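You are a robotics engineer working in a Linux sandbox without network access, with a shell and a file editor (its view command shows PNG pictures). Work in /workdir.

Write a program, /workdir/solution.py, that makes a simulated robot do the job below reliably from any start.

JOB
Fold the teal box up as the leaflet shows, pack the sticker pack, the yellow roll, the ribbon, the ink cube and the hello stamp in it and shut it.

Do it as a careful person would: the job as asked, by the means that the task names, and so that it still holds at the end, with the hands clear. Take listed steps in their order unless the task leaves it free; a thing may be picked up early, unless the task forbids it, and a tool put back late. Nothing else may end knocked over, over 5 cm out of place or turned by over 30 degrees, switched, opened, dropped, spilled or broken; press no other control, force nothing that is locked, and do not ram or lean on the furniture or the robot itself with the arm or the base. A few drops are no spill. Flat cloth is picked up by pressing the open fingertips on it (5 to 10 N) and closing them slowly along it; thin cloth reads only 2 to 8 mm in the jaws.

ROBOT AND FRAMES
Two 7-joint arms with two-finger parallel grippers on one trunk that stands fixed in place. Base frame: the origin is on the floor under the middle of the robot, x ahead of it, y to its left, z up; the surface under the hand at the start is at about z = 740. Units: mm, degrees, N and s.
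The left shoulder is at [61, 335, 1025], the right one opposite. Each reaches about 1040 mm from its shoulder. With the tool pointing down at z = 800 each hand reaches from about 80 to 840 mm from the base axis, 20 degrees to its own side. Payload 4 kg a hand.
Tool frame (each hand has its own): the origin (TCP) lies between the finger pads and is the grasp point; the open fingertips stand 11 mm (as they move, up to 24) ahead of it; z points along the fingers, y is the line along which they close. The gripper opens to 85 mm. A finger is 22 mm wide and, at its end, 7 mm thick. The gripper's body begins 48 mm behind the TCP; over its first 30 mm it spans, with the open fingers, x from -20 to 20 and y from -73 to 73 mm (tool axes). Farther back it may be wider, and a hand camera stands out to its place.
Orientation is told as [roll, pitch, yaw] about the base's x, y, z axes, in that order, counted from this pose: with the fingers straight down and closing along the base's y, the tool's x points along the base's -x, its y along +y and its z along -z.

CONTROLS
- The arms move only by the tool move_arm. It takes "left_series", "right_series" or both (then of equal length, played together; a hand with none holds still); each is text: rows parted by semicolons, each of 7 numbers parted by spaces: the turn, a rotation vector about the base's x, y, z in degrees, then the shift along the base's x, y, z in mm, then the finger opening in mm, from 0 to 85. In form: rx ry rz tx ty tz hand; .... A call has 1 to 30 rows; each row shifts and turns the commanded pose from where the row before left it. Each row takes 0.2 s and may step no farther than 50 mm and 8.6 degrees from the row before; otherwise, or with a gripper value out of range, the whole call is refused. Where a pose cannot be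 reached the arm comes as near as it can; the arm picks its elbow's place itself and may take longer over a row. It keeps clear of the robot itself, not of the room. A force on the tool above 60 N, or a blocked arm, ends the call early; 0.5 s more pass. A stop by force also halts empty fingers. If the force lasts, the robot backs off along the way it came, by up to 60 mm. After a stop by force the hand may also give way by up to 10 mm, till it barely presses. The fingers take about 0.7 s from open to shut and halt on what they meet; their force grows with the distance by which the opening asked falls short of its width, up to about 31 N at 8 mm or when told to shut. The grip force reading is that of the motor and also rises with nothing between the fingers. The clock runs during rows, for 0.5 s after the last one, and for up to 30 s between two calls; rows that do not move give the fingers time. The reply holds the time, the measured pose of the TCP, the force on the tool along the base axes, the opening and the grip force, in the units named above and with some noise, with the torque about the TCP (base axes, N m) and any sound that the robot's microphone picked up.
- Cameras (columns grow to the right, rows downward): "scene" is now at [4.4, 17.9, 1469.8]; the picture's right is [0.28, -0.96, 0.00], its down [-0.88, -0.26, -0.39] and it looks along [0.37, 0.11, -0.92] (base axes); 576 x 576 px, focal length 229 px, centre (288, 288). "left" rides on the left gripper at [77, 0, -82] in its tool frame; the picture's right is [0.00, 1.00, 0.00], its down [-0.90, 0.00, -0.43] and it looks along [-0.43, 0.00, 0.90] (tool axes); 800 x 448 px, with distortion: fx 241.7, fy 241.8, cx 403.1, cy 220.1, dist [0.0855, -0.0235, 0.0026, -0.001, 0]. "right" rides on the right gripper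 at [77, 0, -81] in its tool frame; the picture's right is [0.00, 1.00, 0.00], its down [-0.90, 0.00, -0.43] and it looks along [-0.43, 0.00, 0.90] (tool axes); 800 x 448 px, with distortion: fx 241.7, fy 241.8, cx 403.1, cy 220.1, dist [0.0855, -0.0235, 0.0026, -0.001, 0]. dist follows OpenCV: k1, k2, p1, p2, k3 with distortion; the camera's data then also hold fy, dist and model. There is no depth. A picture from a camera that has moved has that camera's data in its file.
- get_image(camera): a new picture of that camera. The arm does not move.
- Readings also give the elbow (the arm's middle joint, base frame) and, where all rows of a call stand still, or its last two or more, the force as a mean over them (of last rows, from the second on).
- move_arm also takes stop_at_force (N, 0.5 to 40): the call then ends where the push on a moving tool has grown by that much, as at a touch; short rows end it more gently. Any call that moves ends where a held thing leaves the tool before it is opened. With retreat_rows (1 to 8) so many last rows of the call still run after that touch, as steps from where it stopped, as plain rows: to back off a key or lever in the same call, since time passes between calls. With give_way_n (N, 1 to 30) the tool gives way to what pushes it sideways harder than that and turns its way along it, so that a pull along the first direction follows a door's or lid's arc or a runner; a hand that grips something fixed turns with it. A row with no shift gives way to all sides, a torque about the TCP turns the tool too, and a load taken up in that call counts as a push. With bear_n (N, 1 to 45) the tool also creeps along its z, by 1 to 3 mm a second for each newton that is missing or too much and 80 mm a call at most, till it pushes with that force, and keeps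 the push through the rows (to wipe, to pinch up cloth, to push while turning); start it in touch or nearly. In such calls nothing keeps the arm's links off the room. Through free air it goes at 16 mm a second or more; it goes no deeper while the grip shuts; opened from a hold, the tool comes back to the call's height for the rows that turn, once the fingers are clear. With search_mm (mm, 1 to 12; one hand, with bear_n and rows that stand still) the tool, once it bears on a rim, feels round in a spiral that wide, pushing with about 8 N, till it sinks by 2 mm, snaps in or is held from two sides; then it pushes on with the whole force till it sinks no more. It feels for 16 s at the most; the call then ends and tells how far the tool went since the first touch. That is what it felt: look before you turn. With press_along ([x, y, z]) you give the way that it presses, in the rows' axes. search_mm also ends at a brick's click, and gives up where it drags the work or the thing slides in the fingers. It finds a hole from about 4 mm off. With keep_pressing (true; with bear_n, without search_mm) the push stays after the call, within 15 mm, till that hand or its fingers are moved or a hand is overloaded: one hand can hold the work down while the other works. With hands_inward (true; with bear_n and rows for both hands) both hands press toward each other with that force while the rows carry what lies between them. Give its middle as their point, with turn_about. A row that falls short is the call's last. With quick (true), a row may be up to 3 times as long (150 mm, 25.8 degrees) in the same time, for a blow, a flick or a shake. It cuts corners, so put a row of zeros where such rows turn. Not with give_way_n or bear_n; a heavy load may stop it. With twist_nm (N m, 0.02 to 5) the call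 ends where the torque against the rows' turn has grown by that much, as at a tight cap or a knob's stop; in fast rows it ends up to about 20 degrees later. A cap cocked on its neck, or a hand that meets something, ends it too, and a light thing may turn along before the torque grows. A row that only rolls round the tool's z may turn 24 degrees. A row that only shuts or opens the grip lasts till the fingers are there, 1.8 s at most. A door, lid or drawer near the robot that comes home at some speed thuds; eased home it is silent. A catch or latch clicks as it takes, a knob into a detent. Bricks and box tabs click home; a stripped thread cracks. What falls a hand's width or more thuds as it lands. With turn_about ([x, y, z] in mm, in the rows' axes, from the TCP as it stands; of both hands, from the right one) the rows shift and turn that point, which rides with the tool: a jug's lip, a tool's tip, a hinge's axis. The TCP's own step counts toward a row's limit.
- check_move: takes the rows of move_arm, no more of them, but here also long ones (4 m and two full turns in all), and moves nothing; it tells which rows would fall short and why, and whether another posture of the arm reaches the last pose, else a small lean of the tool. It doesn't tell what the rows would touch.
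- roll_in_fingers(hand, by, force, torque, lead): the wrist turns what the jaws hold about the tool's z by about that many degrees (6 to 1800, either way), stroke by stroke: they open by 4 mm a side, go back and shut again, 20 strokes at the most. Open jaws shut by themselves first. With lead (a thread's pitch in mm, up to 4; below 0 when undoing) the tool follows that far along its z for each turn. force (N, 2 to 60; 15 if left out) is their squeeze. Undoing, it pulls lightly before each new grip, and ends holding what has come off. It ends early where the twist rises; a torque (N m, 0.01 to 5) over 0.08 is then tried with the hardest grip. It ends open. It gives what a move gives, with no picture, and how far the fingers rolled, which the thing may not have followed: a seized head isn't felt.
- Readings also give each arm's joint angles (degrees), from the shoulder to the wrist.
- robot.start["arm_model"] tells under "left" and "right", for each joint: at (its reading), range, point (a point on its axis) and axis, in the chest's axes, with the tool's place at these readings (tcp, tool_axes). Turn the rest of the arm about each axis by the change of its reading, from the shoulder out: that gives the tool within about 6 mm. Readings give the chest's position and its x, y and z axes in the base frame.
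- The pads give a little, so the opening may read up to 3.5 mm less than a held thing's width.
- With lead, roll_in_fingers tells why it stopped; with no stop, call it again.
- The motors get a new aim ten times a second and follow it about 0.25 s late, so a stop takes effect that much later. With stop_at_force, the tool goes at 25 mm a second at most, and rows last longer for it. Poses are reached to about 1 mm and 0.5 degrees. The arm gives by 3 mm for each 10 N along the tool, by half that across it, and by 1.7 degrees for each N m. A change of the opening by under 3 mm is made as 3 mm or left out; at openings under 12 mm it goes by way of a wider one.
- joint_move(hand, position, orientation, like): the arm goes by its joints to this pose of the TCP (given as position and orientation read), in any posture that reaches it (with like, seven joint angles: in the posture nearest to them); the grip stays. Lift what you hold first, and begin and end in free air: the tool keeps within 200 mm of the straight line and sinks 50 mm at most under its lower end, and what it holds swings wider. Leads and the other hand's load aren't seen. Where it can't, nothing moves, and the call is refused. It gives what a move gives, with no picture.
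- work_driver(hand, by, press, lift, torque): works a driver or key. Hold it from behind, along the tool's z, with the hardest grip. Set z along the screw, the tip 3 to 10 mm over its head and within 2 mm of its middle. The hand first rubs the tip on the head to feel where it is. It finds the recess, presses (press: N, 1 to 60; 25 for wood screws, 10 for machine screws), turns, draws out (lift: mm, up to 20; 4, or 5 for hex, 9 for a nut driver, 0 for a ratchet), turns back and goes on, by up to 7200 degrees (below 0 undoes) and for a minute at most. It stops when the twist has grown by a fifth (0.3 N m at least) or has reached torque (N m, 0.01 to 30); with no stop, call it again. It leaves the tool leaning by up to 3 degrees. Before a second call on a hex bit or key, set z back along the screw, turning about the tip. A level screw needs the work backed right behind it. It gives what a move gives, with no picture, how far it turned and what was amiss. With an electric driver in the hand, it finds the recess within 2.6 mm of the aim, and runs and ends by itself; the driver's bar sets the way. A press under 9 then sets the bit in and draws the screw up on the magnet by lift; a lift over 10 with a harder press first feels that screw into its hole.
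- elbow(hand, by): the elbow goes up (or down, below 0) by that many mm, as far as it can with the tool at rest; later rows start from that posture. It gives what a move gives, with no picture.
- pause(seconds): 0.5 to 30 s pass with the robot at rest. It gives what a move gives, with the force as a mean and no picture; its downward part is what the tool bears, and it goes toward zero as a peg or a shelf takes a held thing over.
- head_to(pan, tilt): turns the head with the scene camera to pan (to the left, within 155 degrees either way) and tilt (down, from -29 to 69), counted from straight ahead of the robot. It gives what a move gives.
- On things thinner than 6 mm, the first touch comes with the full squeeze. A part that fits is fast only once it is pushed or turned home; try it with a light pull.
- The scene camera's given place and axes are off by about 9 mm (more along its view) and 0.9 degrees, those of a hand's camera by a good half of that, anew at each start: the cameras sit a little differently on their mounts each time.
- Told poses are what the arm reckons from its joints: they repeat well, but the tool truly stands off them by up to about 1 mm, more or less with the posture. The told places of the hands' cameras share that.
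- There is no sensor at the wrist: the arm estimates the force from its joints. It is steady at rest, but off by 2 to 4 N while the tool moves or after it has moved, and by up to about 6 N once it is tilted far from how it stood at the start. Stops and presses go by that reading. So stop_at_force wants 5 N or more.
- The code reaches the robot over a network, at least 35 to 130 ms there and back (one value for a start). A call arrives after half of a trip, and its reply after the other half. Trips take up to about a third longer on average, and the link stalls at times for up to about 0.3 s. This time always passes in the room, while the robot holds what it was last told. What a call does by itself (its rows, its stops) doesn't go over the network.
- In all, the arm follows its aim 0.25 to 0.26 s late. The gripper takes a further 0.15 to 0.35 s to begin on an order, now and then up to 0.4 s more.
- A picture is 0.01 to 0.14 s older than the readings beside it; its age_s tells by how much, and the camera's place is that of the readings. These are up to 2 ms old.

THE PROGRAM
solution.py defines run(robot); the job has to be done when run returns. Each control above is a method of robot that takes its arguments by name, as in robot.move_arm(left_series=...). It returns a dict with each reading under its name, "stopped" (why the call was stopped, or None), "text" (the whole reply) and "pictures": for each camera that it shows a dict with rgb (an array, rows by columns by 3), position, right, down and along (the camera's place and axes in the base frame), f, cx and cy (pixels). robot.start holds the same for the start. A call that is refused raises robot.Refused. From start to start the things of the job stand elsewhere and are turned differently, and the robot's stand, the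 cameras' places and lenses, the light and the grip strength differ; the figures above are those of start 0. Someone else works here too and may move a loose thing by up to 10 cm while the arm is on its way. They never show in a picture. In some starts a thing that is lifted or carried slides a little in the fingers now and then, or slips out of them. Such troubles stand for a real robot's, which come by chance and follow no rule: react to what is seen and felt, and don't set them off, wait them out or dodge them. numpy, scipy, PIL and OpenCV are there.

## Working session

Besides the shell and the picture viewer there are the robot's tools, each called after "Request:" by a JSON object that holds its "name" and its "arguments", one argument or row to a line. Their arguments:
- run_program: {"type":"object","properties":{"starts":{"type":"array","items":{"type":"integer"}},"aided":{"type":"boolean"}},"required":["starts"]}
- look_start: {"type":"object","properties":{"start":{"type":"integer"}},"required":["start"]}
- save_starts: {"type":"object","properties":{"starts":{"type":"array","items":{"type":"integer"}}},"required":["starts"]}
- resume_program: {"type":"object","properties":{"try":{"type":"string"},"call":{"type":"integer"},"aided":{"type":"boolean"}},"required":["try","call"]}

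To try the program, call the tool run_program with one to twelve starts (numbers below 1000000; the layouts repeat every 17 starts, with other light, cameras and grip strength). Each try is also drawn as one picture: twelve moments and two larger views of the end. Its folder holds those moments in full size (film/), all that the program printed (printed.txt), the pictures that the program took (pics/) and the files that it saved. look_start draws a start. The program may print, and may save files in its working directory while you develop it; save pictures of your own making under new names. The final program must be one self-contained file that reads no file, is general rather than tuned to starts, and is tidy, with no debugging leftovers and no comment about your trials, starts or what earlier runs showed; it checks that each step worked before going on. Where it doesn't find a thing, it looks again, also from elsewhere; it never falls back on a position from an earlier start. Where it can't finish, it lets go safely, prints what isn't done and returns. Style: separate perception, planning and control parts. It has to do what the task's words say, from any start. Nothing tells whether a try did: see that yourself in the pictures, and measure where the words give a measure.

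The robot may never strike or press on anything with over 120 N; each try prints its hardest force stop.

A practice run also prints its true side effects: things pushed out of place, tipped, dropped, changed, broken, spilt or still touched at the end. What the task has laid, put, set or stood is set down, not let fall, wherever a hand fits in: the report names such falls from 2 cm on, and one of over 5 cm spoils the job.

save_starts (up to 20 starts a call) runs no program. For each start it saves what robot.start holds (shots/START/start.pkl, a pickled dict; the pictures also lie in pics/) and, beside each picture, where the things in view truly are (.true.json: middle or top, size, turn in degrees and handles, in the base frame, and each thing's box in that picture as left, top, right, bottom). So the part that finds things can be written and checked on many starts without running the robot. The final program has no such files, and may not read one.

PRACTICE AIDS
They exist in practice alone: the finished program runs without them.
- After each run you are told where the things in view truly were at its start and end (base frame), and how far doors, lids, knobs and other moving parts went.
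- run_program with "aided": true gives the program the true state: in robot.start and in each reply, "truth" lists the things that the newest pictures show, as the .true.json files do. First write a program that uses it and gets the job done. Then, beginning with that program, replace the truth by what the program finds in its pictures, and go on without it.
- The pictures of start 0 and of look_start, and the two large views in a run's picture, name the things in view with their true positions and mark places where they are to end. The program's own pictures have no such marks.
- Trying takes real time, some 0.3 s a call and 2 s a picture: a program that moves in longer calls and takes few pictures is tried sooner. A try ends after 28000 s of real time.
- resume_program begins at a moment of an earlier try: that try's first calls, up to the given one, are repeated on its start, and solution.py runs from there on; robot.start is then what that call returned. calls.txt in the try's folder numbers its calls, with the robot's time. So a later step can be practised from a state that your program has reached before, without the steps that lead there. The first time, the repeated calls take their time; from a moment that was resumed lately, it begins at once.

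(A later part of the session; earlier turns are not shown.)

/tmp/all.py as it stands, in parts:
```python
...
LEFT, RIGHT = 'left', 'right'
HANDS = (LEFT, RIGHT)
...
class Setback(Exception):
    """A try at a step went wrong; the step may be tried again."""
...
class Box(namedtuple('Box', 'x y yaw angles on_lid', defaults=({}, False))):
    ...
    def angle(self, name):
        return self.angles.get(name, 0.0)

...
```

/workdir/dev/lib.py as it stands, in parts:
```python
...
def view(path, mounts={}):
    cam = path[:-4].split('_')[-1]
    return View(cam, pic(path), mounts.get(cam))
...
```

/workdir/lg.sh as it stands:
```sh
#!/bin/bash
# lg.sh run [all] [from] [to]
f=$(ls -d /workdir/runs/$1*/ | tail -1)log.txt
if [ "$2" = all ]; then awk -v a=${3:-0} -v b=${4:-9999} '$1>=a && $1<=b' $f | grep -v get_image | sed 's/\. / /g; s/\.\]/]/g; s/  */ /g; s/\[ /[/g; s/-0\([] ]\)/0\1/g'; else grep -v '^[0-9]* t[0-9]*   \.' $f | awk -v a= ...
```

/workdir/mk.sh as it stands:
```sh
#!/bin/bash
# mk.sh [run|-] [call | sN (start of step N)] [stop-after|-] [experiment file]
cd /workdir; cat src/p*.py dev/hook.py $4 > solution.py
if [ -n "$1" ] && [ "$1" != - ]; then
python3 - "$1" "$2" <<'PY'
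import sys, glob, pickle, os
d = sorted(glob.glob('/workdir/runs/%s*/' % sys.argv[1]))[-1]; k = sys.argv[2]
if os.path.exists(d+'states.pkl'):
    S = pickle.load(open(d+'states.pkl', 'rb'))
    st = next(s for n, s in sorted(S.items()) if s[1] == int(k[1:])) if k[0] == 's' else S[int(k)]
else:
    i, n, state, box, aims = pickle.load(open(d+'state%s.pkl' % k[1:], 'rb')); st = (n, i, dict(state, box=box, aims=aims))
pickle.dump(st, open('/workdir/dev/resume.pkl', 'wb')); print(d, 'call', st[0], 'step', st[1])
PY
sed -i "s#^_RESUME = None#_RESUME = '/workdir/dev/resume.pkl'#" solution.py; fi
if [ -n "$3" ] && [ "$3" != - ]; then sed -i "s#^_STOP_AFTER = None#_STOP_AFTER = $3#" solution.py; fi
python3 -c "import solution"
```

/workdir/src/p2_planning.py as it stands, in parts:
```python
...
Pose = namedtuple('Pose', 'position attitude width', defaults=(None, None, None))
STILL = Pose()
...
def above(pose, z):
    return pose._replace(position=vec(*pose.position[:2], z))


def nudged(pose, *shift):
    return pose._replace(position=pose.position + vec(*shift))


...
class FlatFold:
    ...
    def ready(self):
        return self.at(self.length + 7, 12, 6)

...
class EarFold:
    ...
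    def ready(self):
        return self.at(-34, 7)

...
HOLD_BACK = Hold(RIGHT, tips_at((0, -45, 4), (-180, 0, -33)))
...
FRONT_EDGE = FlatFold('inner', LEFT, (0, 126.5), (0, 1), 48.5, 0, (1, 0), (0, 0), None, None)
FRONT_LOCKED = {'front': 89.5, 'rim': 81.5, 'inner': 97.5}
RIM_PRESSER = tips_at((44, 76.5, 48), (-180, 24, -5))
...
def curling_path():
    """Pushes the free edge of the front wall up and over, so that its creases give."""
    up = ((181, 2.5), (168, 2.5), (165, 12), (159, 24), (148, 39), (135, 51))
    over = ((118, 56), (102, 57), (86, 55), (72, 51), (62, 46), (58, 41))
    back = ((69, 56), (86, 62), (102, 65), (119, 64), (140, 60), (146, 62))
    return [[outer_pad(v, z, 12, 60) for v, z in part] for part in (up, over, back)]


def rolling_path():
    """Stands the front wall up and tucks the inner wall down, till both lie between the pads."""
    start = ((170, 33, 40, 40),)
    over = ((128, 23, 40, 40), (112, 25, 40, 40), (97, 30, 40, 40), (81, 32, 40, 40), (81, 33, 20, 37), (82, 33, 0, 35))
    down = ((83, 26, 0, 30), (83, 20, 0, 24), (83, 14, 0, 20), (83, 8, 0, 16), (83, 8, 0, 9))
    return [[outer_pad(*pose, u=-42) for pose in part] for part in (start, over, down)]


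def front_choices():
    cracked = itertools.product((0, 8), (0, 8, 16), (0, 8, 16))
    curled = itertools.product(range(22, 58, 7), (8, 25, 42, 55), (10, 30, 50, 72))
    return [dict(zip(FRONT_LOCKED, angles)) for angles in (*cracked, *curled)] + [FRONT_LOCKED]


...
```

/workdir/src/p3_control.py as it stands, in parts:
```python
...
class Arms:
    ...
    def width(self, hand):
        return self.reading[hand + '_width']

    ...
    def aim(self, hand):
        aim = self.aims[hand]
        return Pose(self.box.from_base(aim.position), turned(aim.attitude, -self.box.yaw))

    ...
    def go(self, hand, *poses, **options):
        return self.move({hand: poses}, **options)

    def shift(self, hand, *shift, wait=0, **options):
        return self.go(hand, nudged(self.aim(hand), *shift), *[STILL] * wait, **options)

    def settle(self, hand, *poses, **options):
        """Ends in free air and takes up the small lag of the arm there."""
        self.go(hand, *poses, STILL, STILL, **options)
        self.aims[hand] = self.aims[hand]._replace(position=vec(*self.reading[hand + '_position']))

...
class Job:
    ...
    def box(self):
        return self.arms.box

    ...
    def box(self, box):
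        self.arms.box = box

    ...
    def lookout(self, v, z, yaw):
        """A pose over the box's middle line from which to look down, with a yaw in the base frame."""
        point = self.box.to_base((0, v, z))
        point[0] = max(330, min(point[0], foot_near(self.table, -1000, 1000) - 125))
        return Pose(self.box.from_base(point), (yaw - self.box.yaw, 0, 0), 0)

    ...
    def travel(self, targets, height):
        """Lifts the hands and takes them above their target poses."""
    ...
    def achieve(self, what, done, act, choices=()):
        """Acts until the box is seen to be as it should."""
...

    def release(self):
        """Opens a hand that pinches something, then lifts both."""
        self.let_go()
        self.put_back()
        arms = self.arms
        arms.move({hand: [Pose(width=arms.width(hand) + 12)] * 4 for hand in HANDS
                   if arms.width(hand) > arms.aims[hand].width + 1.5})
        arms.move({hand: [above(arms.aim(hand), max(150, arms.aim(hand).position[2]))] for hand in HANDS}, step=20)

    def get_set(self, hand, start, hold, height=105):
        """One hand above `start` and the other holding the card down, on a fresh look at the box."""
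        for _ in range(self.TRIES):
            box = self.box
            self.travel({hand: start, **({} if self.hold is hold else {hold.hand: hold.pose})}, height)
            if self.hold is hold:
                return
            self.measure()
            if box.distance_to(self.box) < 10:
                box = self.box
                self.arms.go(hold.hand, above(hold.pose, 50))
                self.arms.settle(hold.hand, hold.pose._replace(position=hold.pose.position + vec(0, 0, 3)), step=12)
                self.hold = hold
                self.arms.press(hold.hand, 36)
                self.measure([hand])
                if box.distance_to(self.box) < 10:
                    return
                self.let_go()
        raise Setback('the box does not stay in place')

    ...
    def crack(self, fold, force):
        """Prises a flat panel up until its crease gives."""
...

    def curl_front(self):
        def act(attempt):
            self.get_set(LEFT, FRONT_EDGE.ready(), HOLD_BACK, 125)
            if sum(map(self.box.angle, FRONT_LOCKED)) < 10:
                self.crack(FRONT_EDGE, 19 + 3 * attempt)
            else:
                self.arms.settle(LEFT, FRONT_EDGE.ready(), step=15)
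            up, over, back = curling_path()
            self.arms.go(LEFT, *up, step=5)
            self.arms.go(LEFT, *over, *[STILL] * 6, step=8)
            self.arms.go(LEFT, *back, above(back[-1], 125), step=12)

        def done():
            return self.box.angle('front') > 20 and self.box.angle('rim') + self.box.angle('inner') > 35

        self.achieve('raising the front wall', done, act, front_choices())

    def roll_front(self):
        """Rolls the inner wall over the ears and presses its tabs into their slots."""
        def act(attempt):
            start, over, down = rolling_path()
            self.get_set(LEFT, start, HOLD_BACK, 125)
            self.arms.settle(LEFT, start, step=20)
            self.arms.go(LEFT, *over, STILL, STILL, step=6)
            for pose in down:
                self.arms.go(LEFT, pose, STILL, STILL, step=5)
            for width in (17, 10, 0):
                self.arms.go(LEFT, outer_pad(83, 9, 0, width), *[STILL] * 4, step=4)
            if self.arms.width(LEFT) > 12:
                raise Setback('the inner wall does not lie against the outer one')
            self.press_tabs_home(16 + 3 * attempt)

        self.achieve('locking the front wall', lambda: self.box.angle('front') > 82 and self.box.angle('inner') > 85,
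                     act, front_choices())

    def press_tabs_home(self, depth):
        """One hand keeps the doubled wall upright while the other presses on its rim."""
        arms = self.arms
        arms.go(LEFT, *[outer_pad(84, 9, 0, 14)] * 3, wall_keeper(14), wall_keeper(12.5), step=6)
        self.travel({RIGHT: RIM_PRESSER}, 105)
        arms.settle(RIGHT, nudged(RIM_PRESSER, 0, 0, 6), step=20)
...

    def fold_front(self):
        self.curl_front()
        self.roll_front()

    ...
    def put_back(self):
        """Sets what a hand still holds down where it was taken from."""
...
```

Request:
{"name": "resume_program", "arguments": {
  "try": "046_start0",
  "call": 169,
  "aided": true
}}

```text
start 0: the program ran to its end; ended at 364 s after 8 calls; force stops 0; side effects: order roll is still touched; order inner is still touched; picture: runs/047_start0/film.png
truly, at the start (base frame, mm): teal box middle [409.0, -109.0, 741.0], turned 165.0 degrees; sticker pack middle [490.0, 136.0, 748.0], turned -57.0 degrees; teal box inside top [408.0, -110.0, 743.0], turned 165.0 degrees; yellow roll middle [479.0, 245.0, 751.0], turned 138.0 degrees; ribbon middle [314.0, 105.0, 749.0], turned -25.0 degrees; ink cube middle [368.0, 170.0, 749.0], turned 170.0 degrees; hello stamp middle [319.0, 334.0, 750.0], turned 14.0 degrees; black thumb nut middle [500.0, 500.0, 867.0], turned -90.0 degrees; white drive gear middle [500.0, 500.0, 853.0], turned -90.0 degrees; ball bearing middle [500.0, 500.0, 829.0], turned -90.0 degrees; brass sleeve middle [500.0, 500.0, 815.0], turned -90.0 degrees; green guide wheel middle [500.0, 500.0, 801.0], turned -90.0 degrees; worn roller middle [500.0, 500.0, 782.0], turned -90.0 degrees; new roller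 middle [450.0, 380.0, 754.0], turned -90.0 degrees; teal box leaflet middle [699.0, -93.0, 873.0], turned -94.0 degrees; teal box left side middle [514.0, -137.0, 741.0], turned to 0.0 degrees (shut 90.0, open 0.0)
truly, at the end (base frame, mm): teal box middle [416.0, -243.0, 742.0], turned 179.0 degrees; sticker pack middle [490.0, 136.0, 748.0], turned -57.0 degrees; teal box inside top [416.0, -245.0, 743.0], turned 179.0 degrees; yellow roll middle [479.0, 245.0, 751.0], turned 138.0 degrees; ribbon middle [314.0, 105.0, 749.0], turned -25.0 degrees; ink cube middle [368.0, 170.0, 749.0], turned 170.0 degrees; hello stamp middle [319.0, 334.0, 750.0], turned 14.0 degrees; teal box right front ear middle [358.0, -164.0, 765.0], turned to 89.7 degrees (shut 90.0, open 0.0); teal box wall top middle [417.0, -164.0, 788.0], turned to 68.9 degrees (shut 90.0, open 0.0); teal box inner wall middle [417.0, -170.0, 767.0], turned to 104.4 degrees (shut 90.0, open 0.0); teal box front wall middle [417.0, -161.0, 764.0], turned to 89.3 degrees (shut 90.0, open 0.0); teal box left front ear middle [476.0, -165.0, 765.0], turned to 89.6 degrees (shut 90.0, open 0.0); teal box right side middle [328.0, -241.0, 764.0], turned to 88.1 degrees (shut 90.0, open 0.0); teal box left side middle [503.0, -244.0, 764.0], turned to 88.1 degrees (shut 90.0, open 0.0); teal box right back ear middle [353.0, -321.0, 765.0], turned to 87.4 degrees (shut 90.0, open 0.0); teal box left back ear middle [476.0, -322.0, 765.0], turned to 89.7 degrees (shut 90.0, open 0.0)
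truly, parts that move: teal box left side turns from 90 (shut) to 0 (open) degrees: 0 at the start, 0 to 90.6 on the way, 88.1 at the end; teal box back wall turns from 90 (shut) to 0 (open) degrees: 0.3 at the start, -0.1 to 0.4 on the way, -0.1 at the end; teal box left back ear turns from 90 (shut) to 0 (open) degrees: 89.8 at the start, 89.7 to 89.8 on the way, 89.7 at the end; teal box right back ear turns from 90 (shut) to 0 (open) degrees: 87.5 at the start, 87.4 to 87.5 on the way, 87.4 at the end; teal box inner wall turns from 90 (shut) to 0 (open) degrees: 52 at the start, 52 to 139.9 on the way, 104.4 at the end; teal box wall top turns from 90 (shut) to 0 (open) degrees: 1.5 at the start, -0.5 to 68.9 on the way, 68.9 at the end; teal box right side turns from 90 (shut) to 0 (open) degrees: 83.7 at the start, 83 to 92.1 on the way, 88.1 at the end; teal box front wall turns from 90 (shut) to 0 (open) degrees: 41.3 at the start, -0.1 to 90.6 on the way, 89.3 at the end
```

```bash
cd /workdir && ./lg.sh 047 all 124 190
```

```text
171 t353 experiment 1881 l [-42 77 39] F[0 -1 0] w14.3 r [54 76 77] F[-3 1 17] w0.0 front=89.5 rim=60.1 inner=111.0 
172 t355 experiment 1882 l [-41 78 39] F[0 1 1] w9.2 r [54 75 77] F[-3 1 16] w0.0 front=90.4 rim=62.4 inner=117.3 
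173 t357 experiment 1881 l [-41 77 39] F[1 -2 0] w14.3 r [54 75 77] F[-3 2 16] w0.0 front=89.4 rim=64.1 inner=107.4 
174 t359 experiment 1882 l [-41 78 38] F[0 2 1] w9.2 r [54 74 76] F[-2 1 15] w0.0 front=90.3 rim=65.6 inner=114.2 
175 t360 experiment 1881 l [-41 77 38] F[-1 -1 -2] w14.3 r [55 76 76] F[-2 2 15] w0.0 front=89.3 rim=66.5 inner=105.0 
176 t362 experiment 1882 l [-41 78 38] F[0 2 -1] w9.2 r [55 74 76] F[-2 1 15] w0.0 front=90.2 rim=67.8 inner=112.2 
177 t364 experiment 1883 l [-41 77 39] F[1 -1 0] w14.3 r [55 75 76] F[-2 1 15] w0.0 front=89.3 rim=68.8 inner=104.4 
```

```bash
cd /workdir && cat > dev/x2.py <<'EOF'
_WATCH = ('front', 'rim', 'inner')
def experiment(job, arms):
    job.view(RIGHT)
    for z in (-11, -11, -16, -16, -21):
        arms.go(RIGHT, nudged(RIM_PRESSER, 0, 0, z), STILL, step=3)
        arms.go(LEFT, *[Pose(width=0)] * 7)
        arms.go(LEFT, *[Pose(width=13)] * 4)
        if arms.clicks: break
EOF
./mk.sh 047 177 - dev/x2.py
```

```text
/workdir/runs/047_start0/ call 177 step 3
```

Request:
{"name": "resume_program", "arguments": {
  "try": "047_start0",
  "call": 177,
  "aided": true
}}

```text
start 0: the program ran to its end; ended at 369 s after 4 calls; force stops 0; side effects: order roll is still touched; picture: runs/048_start0/film.png
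truly, at the start (base frame, mm): teal box middle [409.0, -109.0, 741.0], turned 165.0 degrees; sticker pack middle [490.0, 136.0, 748.0], turned -57.0 degrees; teal box inside top [408.0, -110.0, 743.0], turned 165.0 degrees; yellow roll middle [479.0, 245.0, 751.0], turned 138.0 degrees; ribbon middle [314.0, 105.0, 749.0], turned -25.0 degrees; ink cube middle [368.0, 170.0, 749.0], turned 170.0 degrees; hello stamp middle [319.0, 334.0, 750.0], turned 14.0 degrees; black thumb nut middle [500.0, 500.0, 867.0], turned -90.0 degrees; white drive gear middle [500.0, 500.0, 853.0], turned -90.0 degrees; ball bearing middle [500.0, 500.0, 829.0], turned -90.0 degrees; brass sleeve middle [500.0, 500.0, 815.0], turned -90.0 degrees; green guide wheel middle [500.0, 500.0, 801.0], turned -90.0 degrees; worn roller middle [500.0, 500.0, 782.0], turned -90.0 degrees; new roller middle [450.0, 380.0, 754.0], turned -90.0 degrees; teal box leaflet middle [699.0, -93.0, 873.0], turned -94.0 degrees; teal box left side middle [514.0, -137.0, 741.0], turned to 0.0 degrees (shut 90.0, open 0.0)
truly, at the end (base frame, mm): teal box middle [416.0, -243.0, 742.0], turned 179.0 degrees; sticker pack middle [490.0, 136.0, 748.0], turned -57.0 degrees; teal box inside top [416.0, -245.0, 743.0], turned 179.0 degrees; yellow roll middle [479.0, 245.0, 751.0], turned 138.0 degrees; ribbon middle [314.0, 105.0, 749.0], turned -25.0 degrees; ink cube middle [368.0, 170.0, 749.0], turned 170.0 degrees; hello stamp middle [319.0, 334.0, 750.0], turned 14.0 degrees; teal box right front ear middle [359.0, -164.0, 765.0], turned to 89.6 degrees (shut 90.0, open 0.0); teal box wall top middle [417.0, -164.0, 787.0], turned to 81.2 degrees (shut 90.0, open 0.0); teal box inner wall middle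 [417.0, -168.0, 765.0], turned to 98.4 degrees (shut 90.0, open 0.0); teal box front wall middle [417.0, -161.0, 764.0], turned to 89.5 degrees (shut 90.0, open 0.0); teal box left front ear middle [476.0, -165.0, 765.0], turned to 89.6 degrees (shut 90.0, open 0.0); teal box right side middle [329.0, -242.0, 765.0], turned to 88.7 degrees (shut 90.0, open 0.0); teal box left side middle [503.0, -244.0, 765.0], turned to 88.7 degrees (shut 90.0, open 0.0); teal box right back ear middle [354.0, -321.0, 765.0], turned to 87.3 degrees (shut 90.0, open 0.0); teal box left back ear middle [477.0, -322.0, 765.0], turned to 89.7 degrees (shut 90.0, open 0.0)
truly, parts that move: teal box left side turns from 90 (shut) to 0 (open) degrees: 0 at the start, 0 to 88.7 on the way, 88.7 at the end; teal box right front ear turns from 90 (shut) to 0 (open) degrees: 90 at the start, 89.6 to 90 on the way, 89.6 at the end; teal box wall top turns from 90 (shut) to 0 (open) degrees: 59.2 at the start, 59.2 to 81.2 on the way, 81.2 at the end; teal box inner wall turns from 90 (shut) to 0 (open) degrees: 120.2 at the start, 98.4 to 120.2 on the way, 98.4 at the end; teal box front wall turns from 90 (shut) to 0 (open) degrees: 90.6 at the start, 89.3 to 90.6 on the way, 89.5 at the end; teal box left front ear turns from 90 (shut) to 0 (open) degrees: 90 at the start, 89.6 to 90 on the way, 89.6 at the end; teal box right side turns from 90 (shut) to 0 (open) degrees: 87.9 at the start, 87.7 to 88.7 on the way, 88.7 at the end; teal box right back ear turns from 90 (shut) to 0 (open) degrees: 87.4 at the start, 87.3 to 87.4 on the way, 87.3 at the end
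```

```bash
cd /workdir && ./lg.sh 048 all 124 220
```

```text
179 t366 experiment 1881 l [-41 77 39] F[1 -1 0] w14.3 r [55 75 76] F[-4 1 24] w0.0 front=89.3 rim=70.8 inner=103.0 
180 t368 experiment 1882 l [-41 78 39] F[1 1 -1] w9.2 r [55 74 76] F[-4 1 24] w0.0 front=90.0 rim=72.1 inner=108.1 
181 t369 experiment 1883 l [-41 78 39] F[0 -1 -2] w13.2 r [55 75 74] F[-3 1 20] w0.0 front=89.5 rim=81.2 inner=98.4 heard: click, click 
```

```bash
cd /workdir && python3 - <<'EOF'
p='src/p3_control.py'; s=open(p).read()
a=s.index("    def curl_front(self):"); b=s.index("    def fold_front(self):")
s=s[:a]+'''    def curl_front(self):
        def bend():
            return sum(map(self.box.angle, FRONT_LOCKED))

        def act(attempt):
            self.get_set(LEFT, FRONT_EDGE.ready(), HOLD_BACK, 125)
            if bend() < 10:
                self.crack(FRONT_EDGE, 19 + 3 * attempt)
            else:
                self.arms.settle(LEFT, FRONT_EDGE.ready(), step=15)
            up, over, back = curling_path()
            self.arms.go(LEFT, *up, step=5)
            self.arms.go(LEFT, *over, *[STILL] * 6, step=8)
            self.arms.go(LEFT, *back, above(back[-1], 125), step=12)

        self.achieve('raising the front wall', lambda: bend() > 60, act, front_choices())

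    def roll_front(self):
        """Rolls the inner wall over the ears and presses its tabs into their slots."""
        def act(_):
            (start,), over, down = rolling_path()
            self.get_set(LEFT, start, HOLD_BACK, 125)
            self.arms.settle(LEFT, start, step=20)
            self.arms.go(LEFT, *over, STILL, STILL, step=6)
            for pose in down:
                self.arms.go(LEFT, pose, *[STILL] * 3, step=5)
            self.arms.go(LEFT, *[Pose(width=0)] * 5)
            if not 7 < self.arms.width(LEFT) < 11.5:
                raise Setback('the inner wall does not lie against the outer one')
            self.press_tabs_home()

        self.achieve('locking the front wall', lambda: self.box.angle('front') > 82 and self.box.angle('inner') > 85,
                     act, front_choices())

    def press_tabs_home(self):
        """One hand presses on the rim while the other squeezes and eases the wall, till it clicks."""
        arms, clicks = self.arms, self.arms.clicks + 2
        self.travel({RIGHT: RIM_PRESSER}, 105)
        arms.settle(RIGHT, nudged(RIM_PRESSER, 0, 0, 6), step=20)
        free = arms.force(RIGHT)
        arms.go(RIGHT, nudged(RIM_PRESSER, 0, 0, -7), STILL, STILL, step=3)
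        for force in (25, 25, 28, 28, 32, 32, 20):
            arms.shift(RIGHT, 0, 0, np.clip(((arms.force(RIGHT) - free)[2] - force) / 2, -6, 6), wait=1, step=3)
            arms.go(LEFT, *[Pose(width=13.5)] * 4)
            if arms.clicks >= clicks:
                break
            arms.go(LEFT, *[Pose(width=0)] * 6)
        arms.go(LEFT, *[Pose(width=40)] * 3, above(arms.aim(LEFT), 110), nudged(above(arms.aim(LEFT), 130), 0, 60, 0),
                step=20)
        arms.go(RIGHT, nudged(RIM_PRESSER, 0, 0, 12), step=6)
        arms.go(RIGHT, above(RIM_PRESSER, 130), self.lookout(-90, 150, -180), STILL)

'''+s[b:]
a=s.index("    def release(self):"); b=s.index("    def get_set(")
s=s[:a]+'''    def release(self):
        """Opens a hand that pinches something and lifts it, then the one that holds the card down."""
        self.put_back()
        arms = self.arms
        for hand in sorted(HANDS, key=lambda hand: arms.aims[hand].width == 0 and arms.width(hand) < 1.5):
            if arms.width(hand) > arms.aims[hand].width + 1.5:
                arms.go(hand, *[Pose(width=arms.width(hand) + 28)] * 4)
            if arms.aim(hand).position[2] < 150:
                arms.go(hand, above(arms.aim(hand), 150), step=15)
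        self.hold = None

'''+s[b:]
open(p,'w').write(s)
EOF
./mk.sh
```

```text
(no output)
```

Request:
{"name": "run_program", "arguments": {
  "starts": [14,0,4,10,6],
  "aided": true
}}

```text
start 14: the program ran to its end; ended at 768 s after 329 calls; force stops 1, the hardest at 62 N; side effects: none; picture: runs/049_start14/film.png
truly, at the start (base frame, mm): teal box middle [493.0, -213.0, 741.0], turned 179.0 degrees; sticker pack middle [442.0, 82.0, 748.0], turned -137.0 degrees; teal box inside top [493.0, -215.0, 743.0], turned 179.0 degrees; yellow roll middle [559.0, 100.0, 751.0], turned 87.0 degrees; ribbon middle [347.0, 65.0, 749.0], turned 105.0 degrees; ink cube middle [412.0, 184.0, 749.0], turned 37.0 degrees; hello stamp middle [506.0, 185.0, 750.0], turned -159.0 degrees; black thumb nut middle [550.0, 400.0, 867.0], turned -90.0 degrees; white drive gear middle [550.0, 400.0, 853.0], turned -90.0 degrees; orange collar middle [550.0, 400.0, 841.0], turned -90.0 degrees; new roller middle [500.0, 280.0, 754.0], turned -90.0 degrees; ball bearing middle [550.0, 400.0, 829.0], turned -90.0 degrees; brass sleeve middle [550.0, 400.0, 815.0], turned -90.0 degrees; green guide wheel middle [550.0, 400.0, 801.0], turned -90.0 degrees; worn roller middle [550.0, 400.0, 782.0], turned -90.0 degrees; teal box front wall middle [494.0, -109.0, 741.0], turned to -0.0 degrees (shut 90.0, open 0.0)
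truly, at the end (base frame, mm): teal box middle [444.0, -244.0, 791.0], turned -177.0 degrees; teal box inside top [444.0, -246.0, 791.0], turned -177.0 degrees; ribbon middle [347.0, 65.0, 749.0], turned 105.0 degrees; ink cube middle [412.0, 184.0, 749.0], turned 37.0 degrees; teal box right back ear middle [387.0, -324.0, 761.0], turned to 87.0 degrees (shut 90.0, open 0.0); teal box lid flap middle [460.0, -524.0, 742.0], turned to 0.3 degrees (shut 90.0, open 0.0); teal box right lid wing middle [375.0, -437.0, 759.0], turned to 97.2 degrees (shut 90.0, open 0.0); teal box lid middle [454.0, -430.0, 742.0], turned to -0.0 degrees (shut 90.0, open 0.0); teal box back wall middle [449.0, -331.0, 741.0], turned to 37.4 degrees (shut 90.0, open 0.0); teal box left back ear middle [510.0, -317.0, 761.0], turned to 87.0 degrees (shut 90.0, open 0.0); teal box left lid wing middle [534.0, -429.0, 759.0], turned to 97.9 degrees (shut 90.0, open 0.0); teal box right side middle [358.0, -262.0, 809.0], turned to 89.5 degrees (shut 90.0, open 0.0); teal box wall top middle [442.0, -209.0, 874.0], turned to 92.8 degrees (shut 90.0, open 0.0); teal box left side middle [532.0, -253.0, 809.0], turned to 89.5 degrees (shut 90.0, open 0.0); teal box inner wall middle [442.0, -198.0, 854.0], turned to 86.2 degrees (shut 90.0, open 0.0); teal box front wall middle [441.0, -193.0, 859.0], turned to 89.4 degrees (shut 90.0, open 0.0)
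truly, parts that move: teal box front wall turns from 90 (shut) to 0 (open) degrees: -0 at the start, -0.2 to 90.7 on the way, 89.4 at the end; teal box lid turns from 90 (shut) to 0 (open) degrees: 0 at the start, -0.4 to 1.5 on the way, -0 at the end; teal box back wall turns from 90 (shut) to 0 (open) degrees: -0 at the start, -0.2 to 91.3 on the way, 37.4 at the end; teal box inner wall turns from 90 (shut) to 0 (open) degrees: 0 at the start, 0 to 109.8 on the way, 86.2 at the end; teal box wall top turns from 90 (shut) to 0 (open) degrees: -0 at the start, -0 to 98.4 on the way, 92.8 at the end; teal box right lid wing turns from 90 (shut) to 0 (open) degrees: 0 at the start, 0 to 166.4 on the way, 97.2 at the end; teal box left lid wing turns from 90 (shut) to 0 (open) degrees: 0 at the start, 0 to 167.6 on the way, 97.9 at the end; teal box right back ear turns from 90 (shut) to 0 (open) degrees: 0 at the start, -55.1 to 156 on the way, 87 at the end
locking the front wall: the inner wall does not lie against the outer one
locking the front wall: the inner wall does not lie against the outer one
creasing the back wall: stopped in row 1 (right hand): the force on the tool passed its limit at 62 N (the readings are from after the stop); the commanded pose is now the measured one
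Stopped at the wings and the flap folding the flap did not work

start 0: the program ran to its end; ended at 612 s after 273 calls; force stops 0; side effects: none; picture: runs/049_start0/film.png
truly, at the start (base frame, mm): teal box middle [409.0, -109.0, 741.0], turned 165.0 degrees; sticker pack middle [490.0, 136.0, 748.0], turned -57.0 degrees; teal box inside top [408.0, -110.0, 743.0], turned 165.0 degrees; yellow roll middle [479.0, 245.0, 751.0], turned 138.0 degrees; ribbon middle [314.0, 105.0, 749.0], turned -25.0 degrees; ink cube middle [368.0, 170.0, 749.0], turned 170.0 degrees; hello stamp middle [319.0, 334.0, 750.0], turned 14.0 degrees; black thumb nut middle [500.0, 500.0, 867.0], turned -90.0 degrees; white drive gear middle [500.0, 500.0, 853.0], turned -90.0 degrees; ball bearing middle [500.0, 500.0, 829.0], turned -90.0 degrees; brass sleeve middle [500.0, 500.0, 815.0], turned -90.0 degrees; green guide wheel middle [500.0, 500.0, 801.0], turned -90.0 degrees; worn roller middle [500.0, 500.0, 782.0], turned -90.0 degrees; new roller middle [450.0, 380.0, 754.0], turned -90.0 degrees; teal box leaflet middle [699.0, -93.0, 873.0], turned -94.0 degrees; teal box left side middle [514.0, -137.0, 741.0], turned to 0.0 degrees (shut 90.0, open 0.0)
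truly, at the end (base frame, mm): teal box middle [413.0, -254.0, 791.0], turned -180.0 degrees; sticker pack middle [490.0, 136.0, 748.0], turned -57.0 degrees; teal box inside top [413.0, -256.0, 791.0], turned -180.0 degrees; yellow roll middle [479.0, 245.0, 751.0], turned 138.0 degrees; ribbon middle [314.0, 105.0, 749.0], turned -25.0 degrees; ink cube middle [368.0, 170.0, 749.0], turned 170.0 degrees; teal box right back ear middle [352.0, -332.0, 761.0], turned to 87.6 degrees (shut 90.0, open 0.0); teal box lid flap middle [416.0, -535.0, 742.0], turned to 0.3 degrees (shut 90.0, open 0.0); teal box lid middle [415.0, -441.0, 742.0], turned to -0.0 degrees (shut 90.0, open 0.0); teal box right lid wing middle [335.0, -444.0, 759.0], turned to 98.3 degrees (shut 90.0, open 0.0); teal box back wall middle [414.0, -342.0, 742.0], turned to 37.4 degrees (shut 90.0, open 0.0); teal box left back ear middle [475.0, -330.0, 762.0], turned to 88.8 degrees (shut 90.0, open 0.0); teal box left lid wing middle [495.0, -443.0, 759.0], turned to 97.0 degrees (shut 90.0, open 0.0); teal box right side middle [326.0, -269.0, 809.0], turned to 88.7 degrees (shut 90.0, open 0.0); teal box wall top middle [413.0, -219.0, 875.0], turned to 80.1 degrees (shut 90.0, open 0.0); teal box left side middle [500.0, -267.0, 809.0], turned to 88.7 degrees (shut 90.0, open 0.0)
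truly, parts that move: teal box left side turns from 90 (shut) to 0 (open) degrees: 0 at the start, 0 to 153.7 on the way, 88.7 at the end; teal box inner wall turns from 90 (shut) to 0 (open) degrees: 0 at the start, 0 to 125.5 on the way, 98.4 at the end; teal box wall top turns from 90 (shut) to 0 (open) degrees: -0 at the start, -0 to 81.7 on the way, 80.1 at the end; teal box lid turns from 90 (shut) to 0 (open) degrees: 0 at the start, -0.2 to 1.2 on the way, -0 at the end; teal box front wall turns from 90 (shut) to 0 (open) degrees: -0 at the start, -0.2 to 90.6 on the way, 89.4 at the end; teal box back wall turns from 90 (shut) to 0 (open) degrees: -0 at the start, -0.3 to 90.9 on the way, 37.4 at the end; teal box left lid wing turns from 90 (shut) to 0 (open) degrees: 0 at the start, 0 to 165.9 on the way, 97 at the end; teal box left front ear turns from 90 (shut) to 0 (open) degrees: -0 at the start, -53.9 to 150.6 on the way, 89.6 at the end
Stopped at the wings and the flap folding the flap did not work

start 4: the program ran to its end; ended at 827 s after 354 calls; force stops 0; side effects: none; picture: runs/049_start4/film.png
truly, at the start (base frame, mm): teal box middle [334.0, -246.0, 741.0], turned 174.0 degrees; sticker pack middle [455.0, 145.0, 748.0], turned -26.0 degrees; teal box inside top [334.0, -247.0, 743.0], turned 174.0 degrees; yellow roll middle [429.0, -4.0, 751.0], turned -74.0 degrees; ribbon middle [294.0, 213.0, 749.0], turned 107.0 degrees; ink cube middle [487.0, 256.0, 749.0], turned -124.0 degrees; hello stamp middle [365.0, 143.0, 750.0], turned -179.0 degrees; black thumb nut middle [450.0, 400.0, 867.0], turned -90.0 degrees; white drive gear middle [450.0, 400.0, 853.0], turned -90.0 degrees; ball bearing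 middle [450.0, 400.0, 829.0], turned -90.0 degrees; brass sleeve middle [450.0, 400.0, 815.0], turned -90.0 degrees; green guide wheel middle [450.0, 400.0, 801.0], turned -90.0 degrees; new roller middle [400.0, 280.0, 754.0], turned -90.0 degrees; worn roller middle [450.0, 400.0, 782.0], turned -90.0 degrees; teal box left front ear middle [453.0, -150.0, 741.0], turned to -0.0 degrees (shut 90.0, open 0.0); teal box leaflet middle [659.0, -166.0, 873.0], turned -84.0 degrees
truly, at the end (base frame, mm): teal box middle [381.0, -264.0, 791.0], turned -178.0 degrees; sticker pack middle [455.0, 145.0, 748.0], turned -26.0 degrees; teal box inside top [382.0, -266.0, 791.0], turned -178.0 degrees; yellow roll middle [429.0, -4.0, 751.0], turned -74.0 degrees; ribbon middle [294.0, 213.0, 749.0], turned 107.0 degrees; ink cube middle [487.0, 256.0, 749.0], turned -124.0 degrees; hello stamp middle [365.0, 143.0, 750.0], turned -179.0 degrees; teal box right back ear middle [323.0, -344.0, 761.0], turned to 86.2 degrees (shut 90.0, open 0.0); teal box lid flap middle [393.0, -545.0, 742.0], turned to 0.3 degrees (shut 90.0, open 0.0); teal box lid middle [389.0, -450.0, 742.0], turned to -0.0 degrees (shut 90.0, open 0.0); teal box right lid wing middle [308.0, -457.0, 759.0], turned to 91.9 degrees (shut 90.0, open 0.0); teal box back wall middle [385.0, -351.0, 742.0], turned to 37.2 degrees (shut 90.0, open 0.0); teal box left back ear middle [446.0, -339.0, 761.0], turned to 86.2 degrees (shut 90.0, open 0.0); teal box left lid wing middle [469.0, -450.0, 759.0], turned to 97.9 degrees (shut 90.0, open 0.0); teal box right side middle [295.0, -281.0, 809.0], turned to 88.9 degrees (shut 90.0, open 0.0); teal box wall top middle [380.0, -229.0, 874.0], turned to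 84.8 degrees (shut 90.0, open 0.0)
truly, parts that move: teal box left front ear turns from 90 (shut) to 0 (open) degrees: -0 at the start, -33.2 to 151.3 on the way, 89.6 at the end; teal box lid turns from 90 (shut) to 0 (open) degrees: 0 at the start, -0.2 to 1.5 on the way, -0 at the end; teal box back wall turns from 90 (shut) to 0 (open) degrees: -0 at the start, -0.6 to 91.3 on the way, 37.2 at the end; teal box inner wall turns from 90 (shut) to 0 (open) degrees: 0 at the start, 0 to 108.7 on the way, 94.2 at the end; teal box wall top turns from 90 (shut) to 0 (open) degrees: -0 at the start, -0 to 98.4 on the way, 84.8 at the end; teal box left lid wing turns from 90 (shut) to 0 (open) degrees: 0 at the start, 0 to 167.6 on the way, 97.9 at the end; teal box front wall turns from 90 (shut) to 0 (open) degrees: -0 at the start, -0.2 to 90.7 on the way, 89.4 at the end; teal box right lid wing turns from 90 (shut) to 0 (open) degrees: 0 at the start, 0 to 162.3 on the way, 91.9 at the end
locking the front wall: the inner wall does not lie against the outer one
locking the front wall: the inner wall does not lie against the outer one
locking the front wall: the inner wall does not lie against the outer one
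folding the near wing: the card is not held down
Stopped at the wings and the flap folding the flap did not work

start 10: the program ran to its end; ended at 215 s after 101 calls; force stops 0; side effects: none; picture: runs/049_start10/film.png
truly, at the start (base frame, mm): teal box middle [504.0, -100.0, 741.0], turned 147.0 degrees; sticker pack middle [374.0, 97.0, 748.0], turned -100.0 degrees; teal box inside top [503.0, -101.0, 743.0], turned 147.0 degrees; yellow roll middle [621.0, 199.0, 751.0], turned 55.0 degrees; ribbon middle [515.0, 188.0, 749.0], turned -36.0 degrees; ink cube middle [587.0, 317.0, 749.0], turned -132.0 degrees; hello stamp middle [439.0, 265.0, 750.0], turned 104.0 degrees; black thumb nut middle [550.0, 450.0, 867.0], turned -90.0 degrees; white drive gear middle [550.0, 450.0, 853.0], turned -90.0 degrees; orange collar middle [550.0, 450.0, 841.0], turned -90.0 degrees; ball bearing middle [550.0, 450.0, 829.0], turned -90.0 degrees; brass sleeve middle [550.0, 450.0, 815.0], turned -90.0 degrees; green guide wheel middle [550.0, 450.0, 801.0], turned -90.0 degrees; worn roller middle [550.0, 450.0, 782.0], turned -90.0 degrees; new roller middle [500.0, 330.0, 754.0], turned -90.0 degrees; scrap tray middle [420.0, 575.0, 752.0], turned -90.0 degrees
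truly, at the end (base frame, mm): teal box middle [450.0, -239.0, 741.0], turned 179.0 degrees; sticker pack middle [374.0, 97.0, 748.0], turned -100.0 degrees; teal box inside top [450.0, -240.0, 743.0], turned 179.0 degrees; yellow roll middle [621.0, 199.0, 751.0], turned 55.0 degrees; ribbon middle [515.0, 188.0, 749.0], turned -36.0 degrees; ink cube middle [587.0, 317.0, 749.0], turned -132.0 degrees; hello stamp middle [439.0, 265.0, 750.0], turned 104.0 degrees; teal box left back ear middle [519.0, -315.0, 770.0], turned to 97.0 degrees (shut 90.0, open 0.0); teal box front wall middle [452.0, -134.0, 742.0], turned to 0.1 degrees (shut 90.0, open 0.0); teal box back wall middle [449.0, -343.0, 741.0], turned to 0.0 degrees (shut 90.0, open 0.0); teal box wall top middle [452.0, -108.0, 742.0], turned to -0.0 degrees (shut 90.0, open 0.0); teal box right side middle [362.0, -238.0, 764.0], turned to 84.1 degrees (shut 90.0, open 0.0); teal box right front ear middle [351.0, -133.0, 763.0], turned to -25.4 degrees (shut 90.0, open 0.0); teal box left side middle [544.0, -240.0, 763.0], turned to 72.6 degrees (shut 90.0, open 0.0); teal box left front ear middle [552.0, -134.0, 761.0], turned to -14.6 degrees (shut 90.0, open 0.0); teal box inner wall middle [452.0, -83.0, 742.0], turned to -0.0 degrees (shut 90.0, open 0.0)
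truly, parts that move: teal box lid turns from 90 (shut) to 0 (open) degrees: 0 at the start, -0.2 to 0 on the way, -0 at the end; teal box wall top turns from 90 (shut) to 0 (open) degrees: -0 at the start, -0 to -0 on the way, -0 at the end; teal box front wall turns from 90 (shut) to 0 (open) degrees: -0 at the start, -0 to 0.1 on the way, 0.1 at the end; teal box inner wall turns from 90 (shut) to 0 (open) degrees: 0 at the start, 0 to 0 on the way, -0 at the end; teal box right front ear turns from 90 (shut) to 0 (open) degrees: -0 at the start, -55.2 to -0 on the way, -25.4 at the end; teal box back wall turns from 90 (shut) to 0 (open) degrees: -0 at the start, -0 to 0.3 on the way, 0 at the end; teal box right lid wing turns from 90 (shut) to 0 (open) degrees: 0 at the start, 0 to 0 on the way, 0 at the end; teal box left lid wing turns from 90 (shut) to 0 (open) degrees: 0 at the start, 0 to 0.1 on the way, 0.1 at the end
Stopped at the ears folding the far back ear did not work

start 6: the program ran to its end; ended at 615 s after 275 calls; force stops 0; side effects: none; picture: runs/049_start6/film.png
truly, at the start (base frame, mm): teal box middle [420.0, -298.0, 741.0], turned 169.0 degrees; sticker pack middle [594.0, -22.0, 748.0], turned -63.0 degrees; teal box inside top [420.0, -300.0, 743.0], turned 169.0 degrees; yellow roll middle [438.0, 22.0, 751.0], turned -90.0 degrees; ribbon middle [494.0, -78.0, 749.0], turned -168.0 degrees; ink cube middle [692.0, 46.0, 749.0], turned 15.0 degrees; hello stamp middle [509.0, 117.0, 750.0], turned 163.0 degrees; new roller middle [500.0, 180.0, 754.0], turned -90.0 degrees; black thumb nut middle [550.0, 300.0, 867.0], turned -90.0 degrees; white drive gear middle [550.0, 300.0, 853.0], turned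 -90.0 degrees; orange collar middle [550.0, 300.0, 841.0], turned -90.0 degrees; ball bearing middle [550.0, 300.0, 829.0], turned -90.0 degrees; teal box left side middle [527.0, -319.0, 741.0], turned to 0.0 degrees (shut 90.0, open 0.0); brass sleeve middle [550.0, 300.0, 815.0], turned -90.0 degrees; teal box left front ear middle [547.0, -214.0, 741.0], turned to -0.0 degrees (shut 90.0, open 0.0); green guide wheel middle [550.0, 300.0, 801.0], turned -90.0 degrees
truly, at the end (base frame, mm): teal box middle [450.0, -255.0, 791.0], turned -180.0 degrees; teal box inside top [450.0, -257.0, 792.0], turned -180.0 degrees; yellow roll middle [438.0, 22.0, 751.0], turned -90.0 degrees; ribbon middle [494.0, -78.0, 749.0], turned -168.0 degrees; hello stamp middle [509.0, 117.0, 750.0], turned 163.0 degrees; teal box right back ear middle [388.0, -333.0, 761.0], turned to 86.6 degrees (shut 90.0, open 0.0); teal box lid flap middle [451.0, -536.0, 742.0], turned to 0.3 degrees (shut 90.0, open 0.0); teal box lid middle [450.0, -441.0, 742.0], turned to -0.0 degrees (shut 90.0, open 0.0); teal box right lid wing middle [371.0, -445.0, 759.0], turned to 97.2 degrees (shut 90.0, open 0.0); teal box back wall middle [450.0, -342.0, 741.0], turned to 37.8 degrees (shut 90.0, open 0.0); teal box left back ear middle [512.0, -331.0, 762.0], turned to 90.1 degrees (shut 90.0, open 0.0); teal box left lid wing middle [530.0, -444.0, 759.0], turned to 97.2 degrees (shut 90.0, open 0.0); teal box right side middle [363.0, -270.0, 809.0], turned to 88.6 degrees (shut 90.0, open 0.0); teal box wall top middle [449.0, -221.0, 876.0], turned to 78.2 degrees (shut 90.0, open 0.0); teal box left side middle [537.0, -269.0, 809.0], turned to 88.6 degrees (shut 90.0, open 0.0); teal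 box inner wall middle [449.0, -211.0, 856.0], turned to 100.7 degrees (shut 90.0, open 0.0)
truly, parts that move: teal box left side turns from 90 (shut) to 0 (open) degrees: 0 at the start, 0 to 157.9 on the way, 88.6 at the end; teal box left front ear turns from 90 (shut) to 0 (open) degrees: -0 at the start, -68.9 to 151.9 on the way, 89.6 at the end; teal box lid turns from 90 (shut) to 0 (open) degrees: 0 at the start, -0.2 to 1.2 on the way, -0 at the end; teal box back wall turns from 90 (shut) to 0 (open) degrees: -0 at the start, -0.6 to 90.9 on the way, 37.8 at the end; teal box inner wall turns from 90 (shut) to 0 (open) degrees: 0 at the start, 0 to 124.4 on the way, 100.7 at the end; teal box wall top turns from 90 (shut) to 0 (open) degrees: -0 at the start, -0 to 81.5 on the way, 78.2 at the end; teal box right lid wing turns from 90 (shut) to 0 (open) degrees: 0 at the start, 0 to 166 on the way, 97.2 at the end; teal box front wall turns from 90 (shut) to 0 (open) degrees: -0 at the start, -0.2 to 90.7 on the way, 89.5 at the end
Stopped at the wings and the flap folding the flap did not work
```

```bash
cd /workdir; for s in 14 0 4 10 6; do echo "== $s"; ./lg.sh 049_start$s | grep -e '!!' -e ===== | cut -c1-200; done
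```

```text
== 14
0 t0 ===== 0 finding the blank
11 t16 ===== 1 the sides
63 t126 ===== 2 the ears
99 t213 ===== 3 the front wall
124 t282 !! locking the front wall: the inner wall does not lie against the outer one
146 t338 !! locking the front wall: the inner wall does not lie against the outer one
183 t418 ===== 4 the back wall
190 t440 !! creasing the back wall: stopped in row 1 (right hand): the force on the tool passed its limit at 62 N (the readings are from after the stop); the commanded pose is now the measured one
212 t482 ===== 5 the wings and the flap
327 t759 !! Stopped at the wings and the flap folding the flap did not work
== 0
0 t0 ===== 0 finding the blank
10 t11 ===== 1 the sides
62 t121 ===== 2 the ears
108 t219 ===== 3 the front wall
145 t306 ===== 4 the back wall
160 t344 ===== 5 the wings and the flap
271 t606 !! Stopped at the wings and the flap folding the flap did not work
== 4
0 t0 ===== 0 finding the blank
11 t17 ===== 1 the sides
64 t130 ===== 2 the ears
110 t233 ===== 3 the front wall
134 t298 !! locking the front wall: the inner wall does not lie against the outer one
156 t354 !! locking the front wall: the inner wall does not lie against the outer one
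178 t410 !! locking the front wall: the inner wall does not lie against the outer one
212 t485 ===== 4 the back wall
227 t524 ===== 5 the wings and the flap
239 t549 !! folding the near wing: the card is not held down
352 t818 !! Stopped at the wings and the flap folding the flap did not work
== 10
0 t0 ===== 0 finding the blank
10 t11 ===== 1 the sides
61 t120 ===== 2 the ears
99 t205 !! Stopped at the ears folding the far back ear did not work
== 6
0 t0 ===== 0 finding the blank
11 t16 ===== 1 the sides
63 t127 ===== 2 the ears
110 t228 ===== 3 the front wall
144 t313 ===== 4 the back wall
170 t366 ===== 5 the wings and the flap
273 t607 !! Stopped at the wings and the flap folding the flap did not work
```

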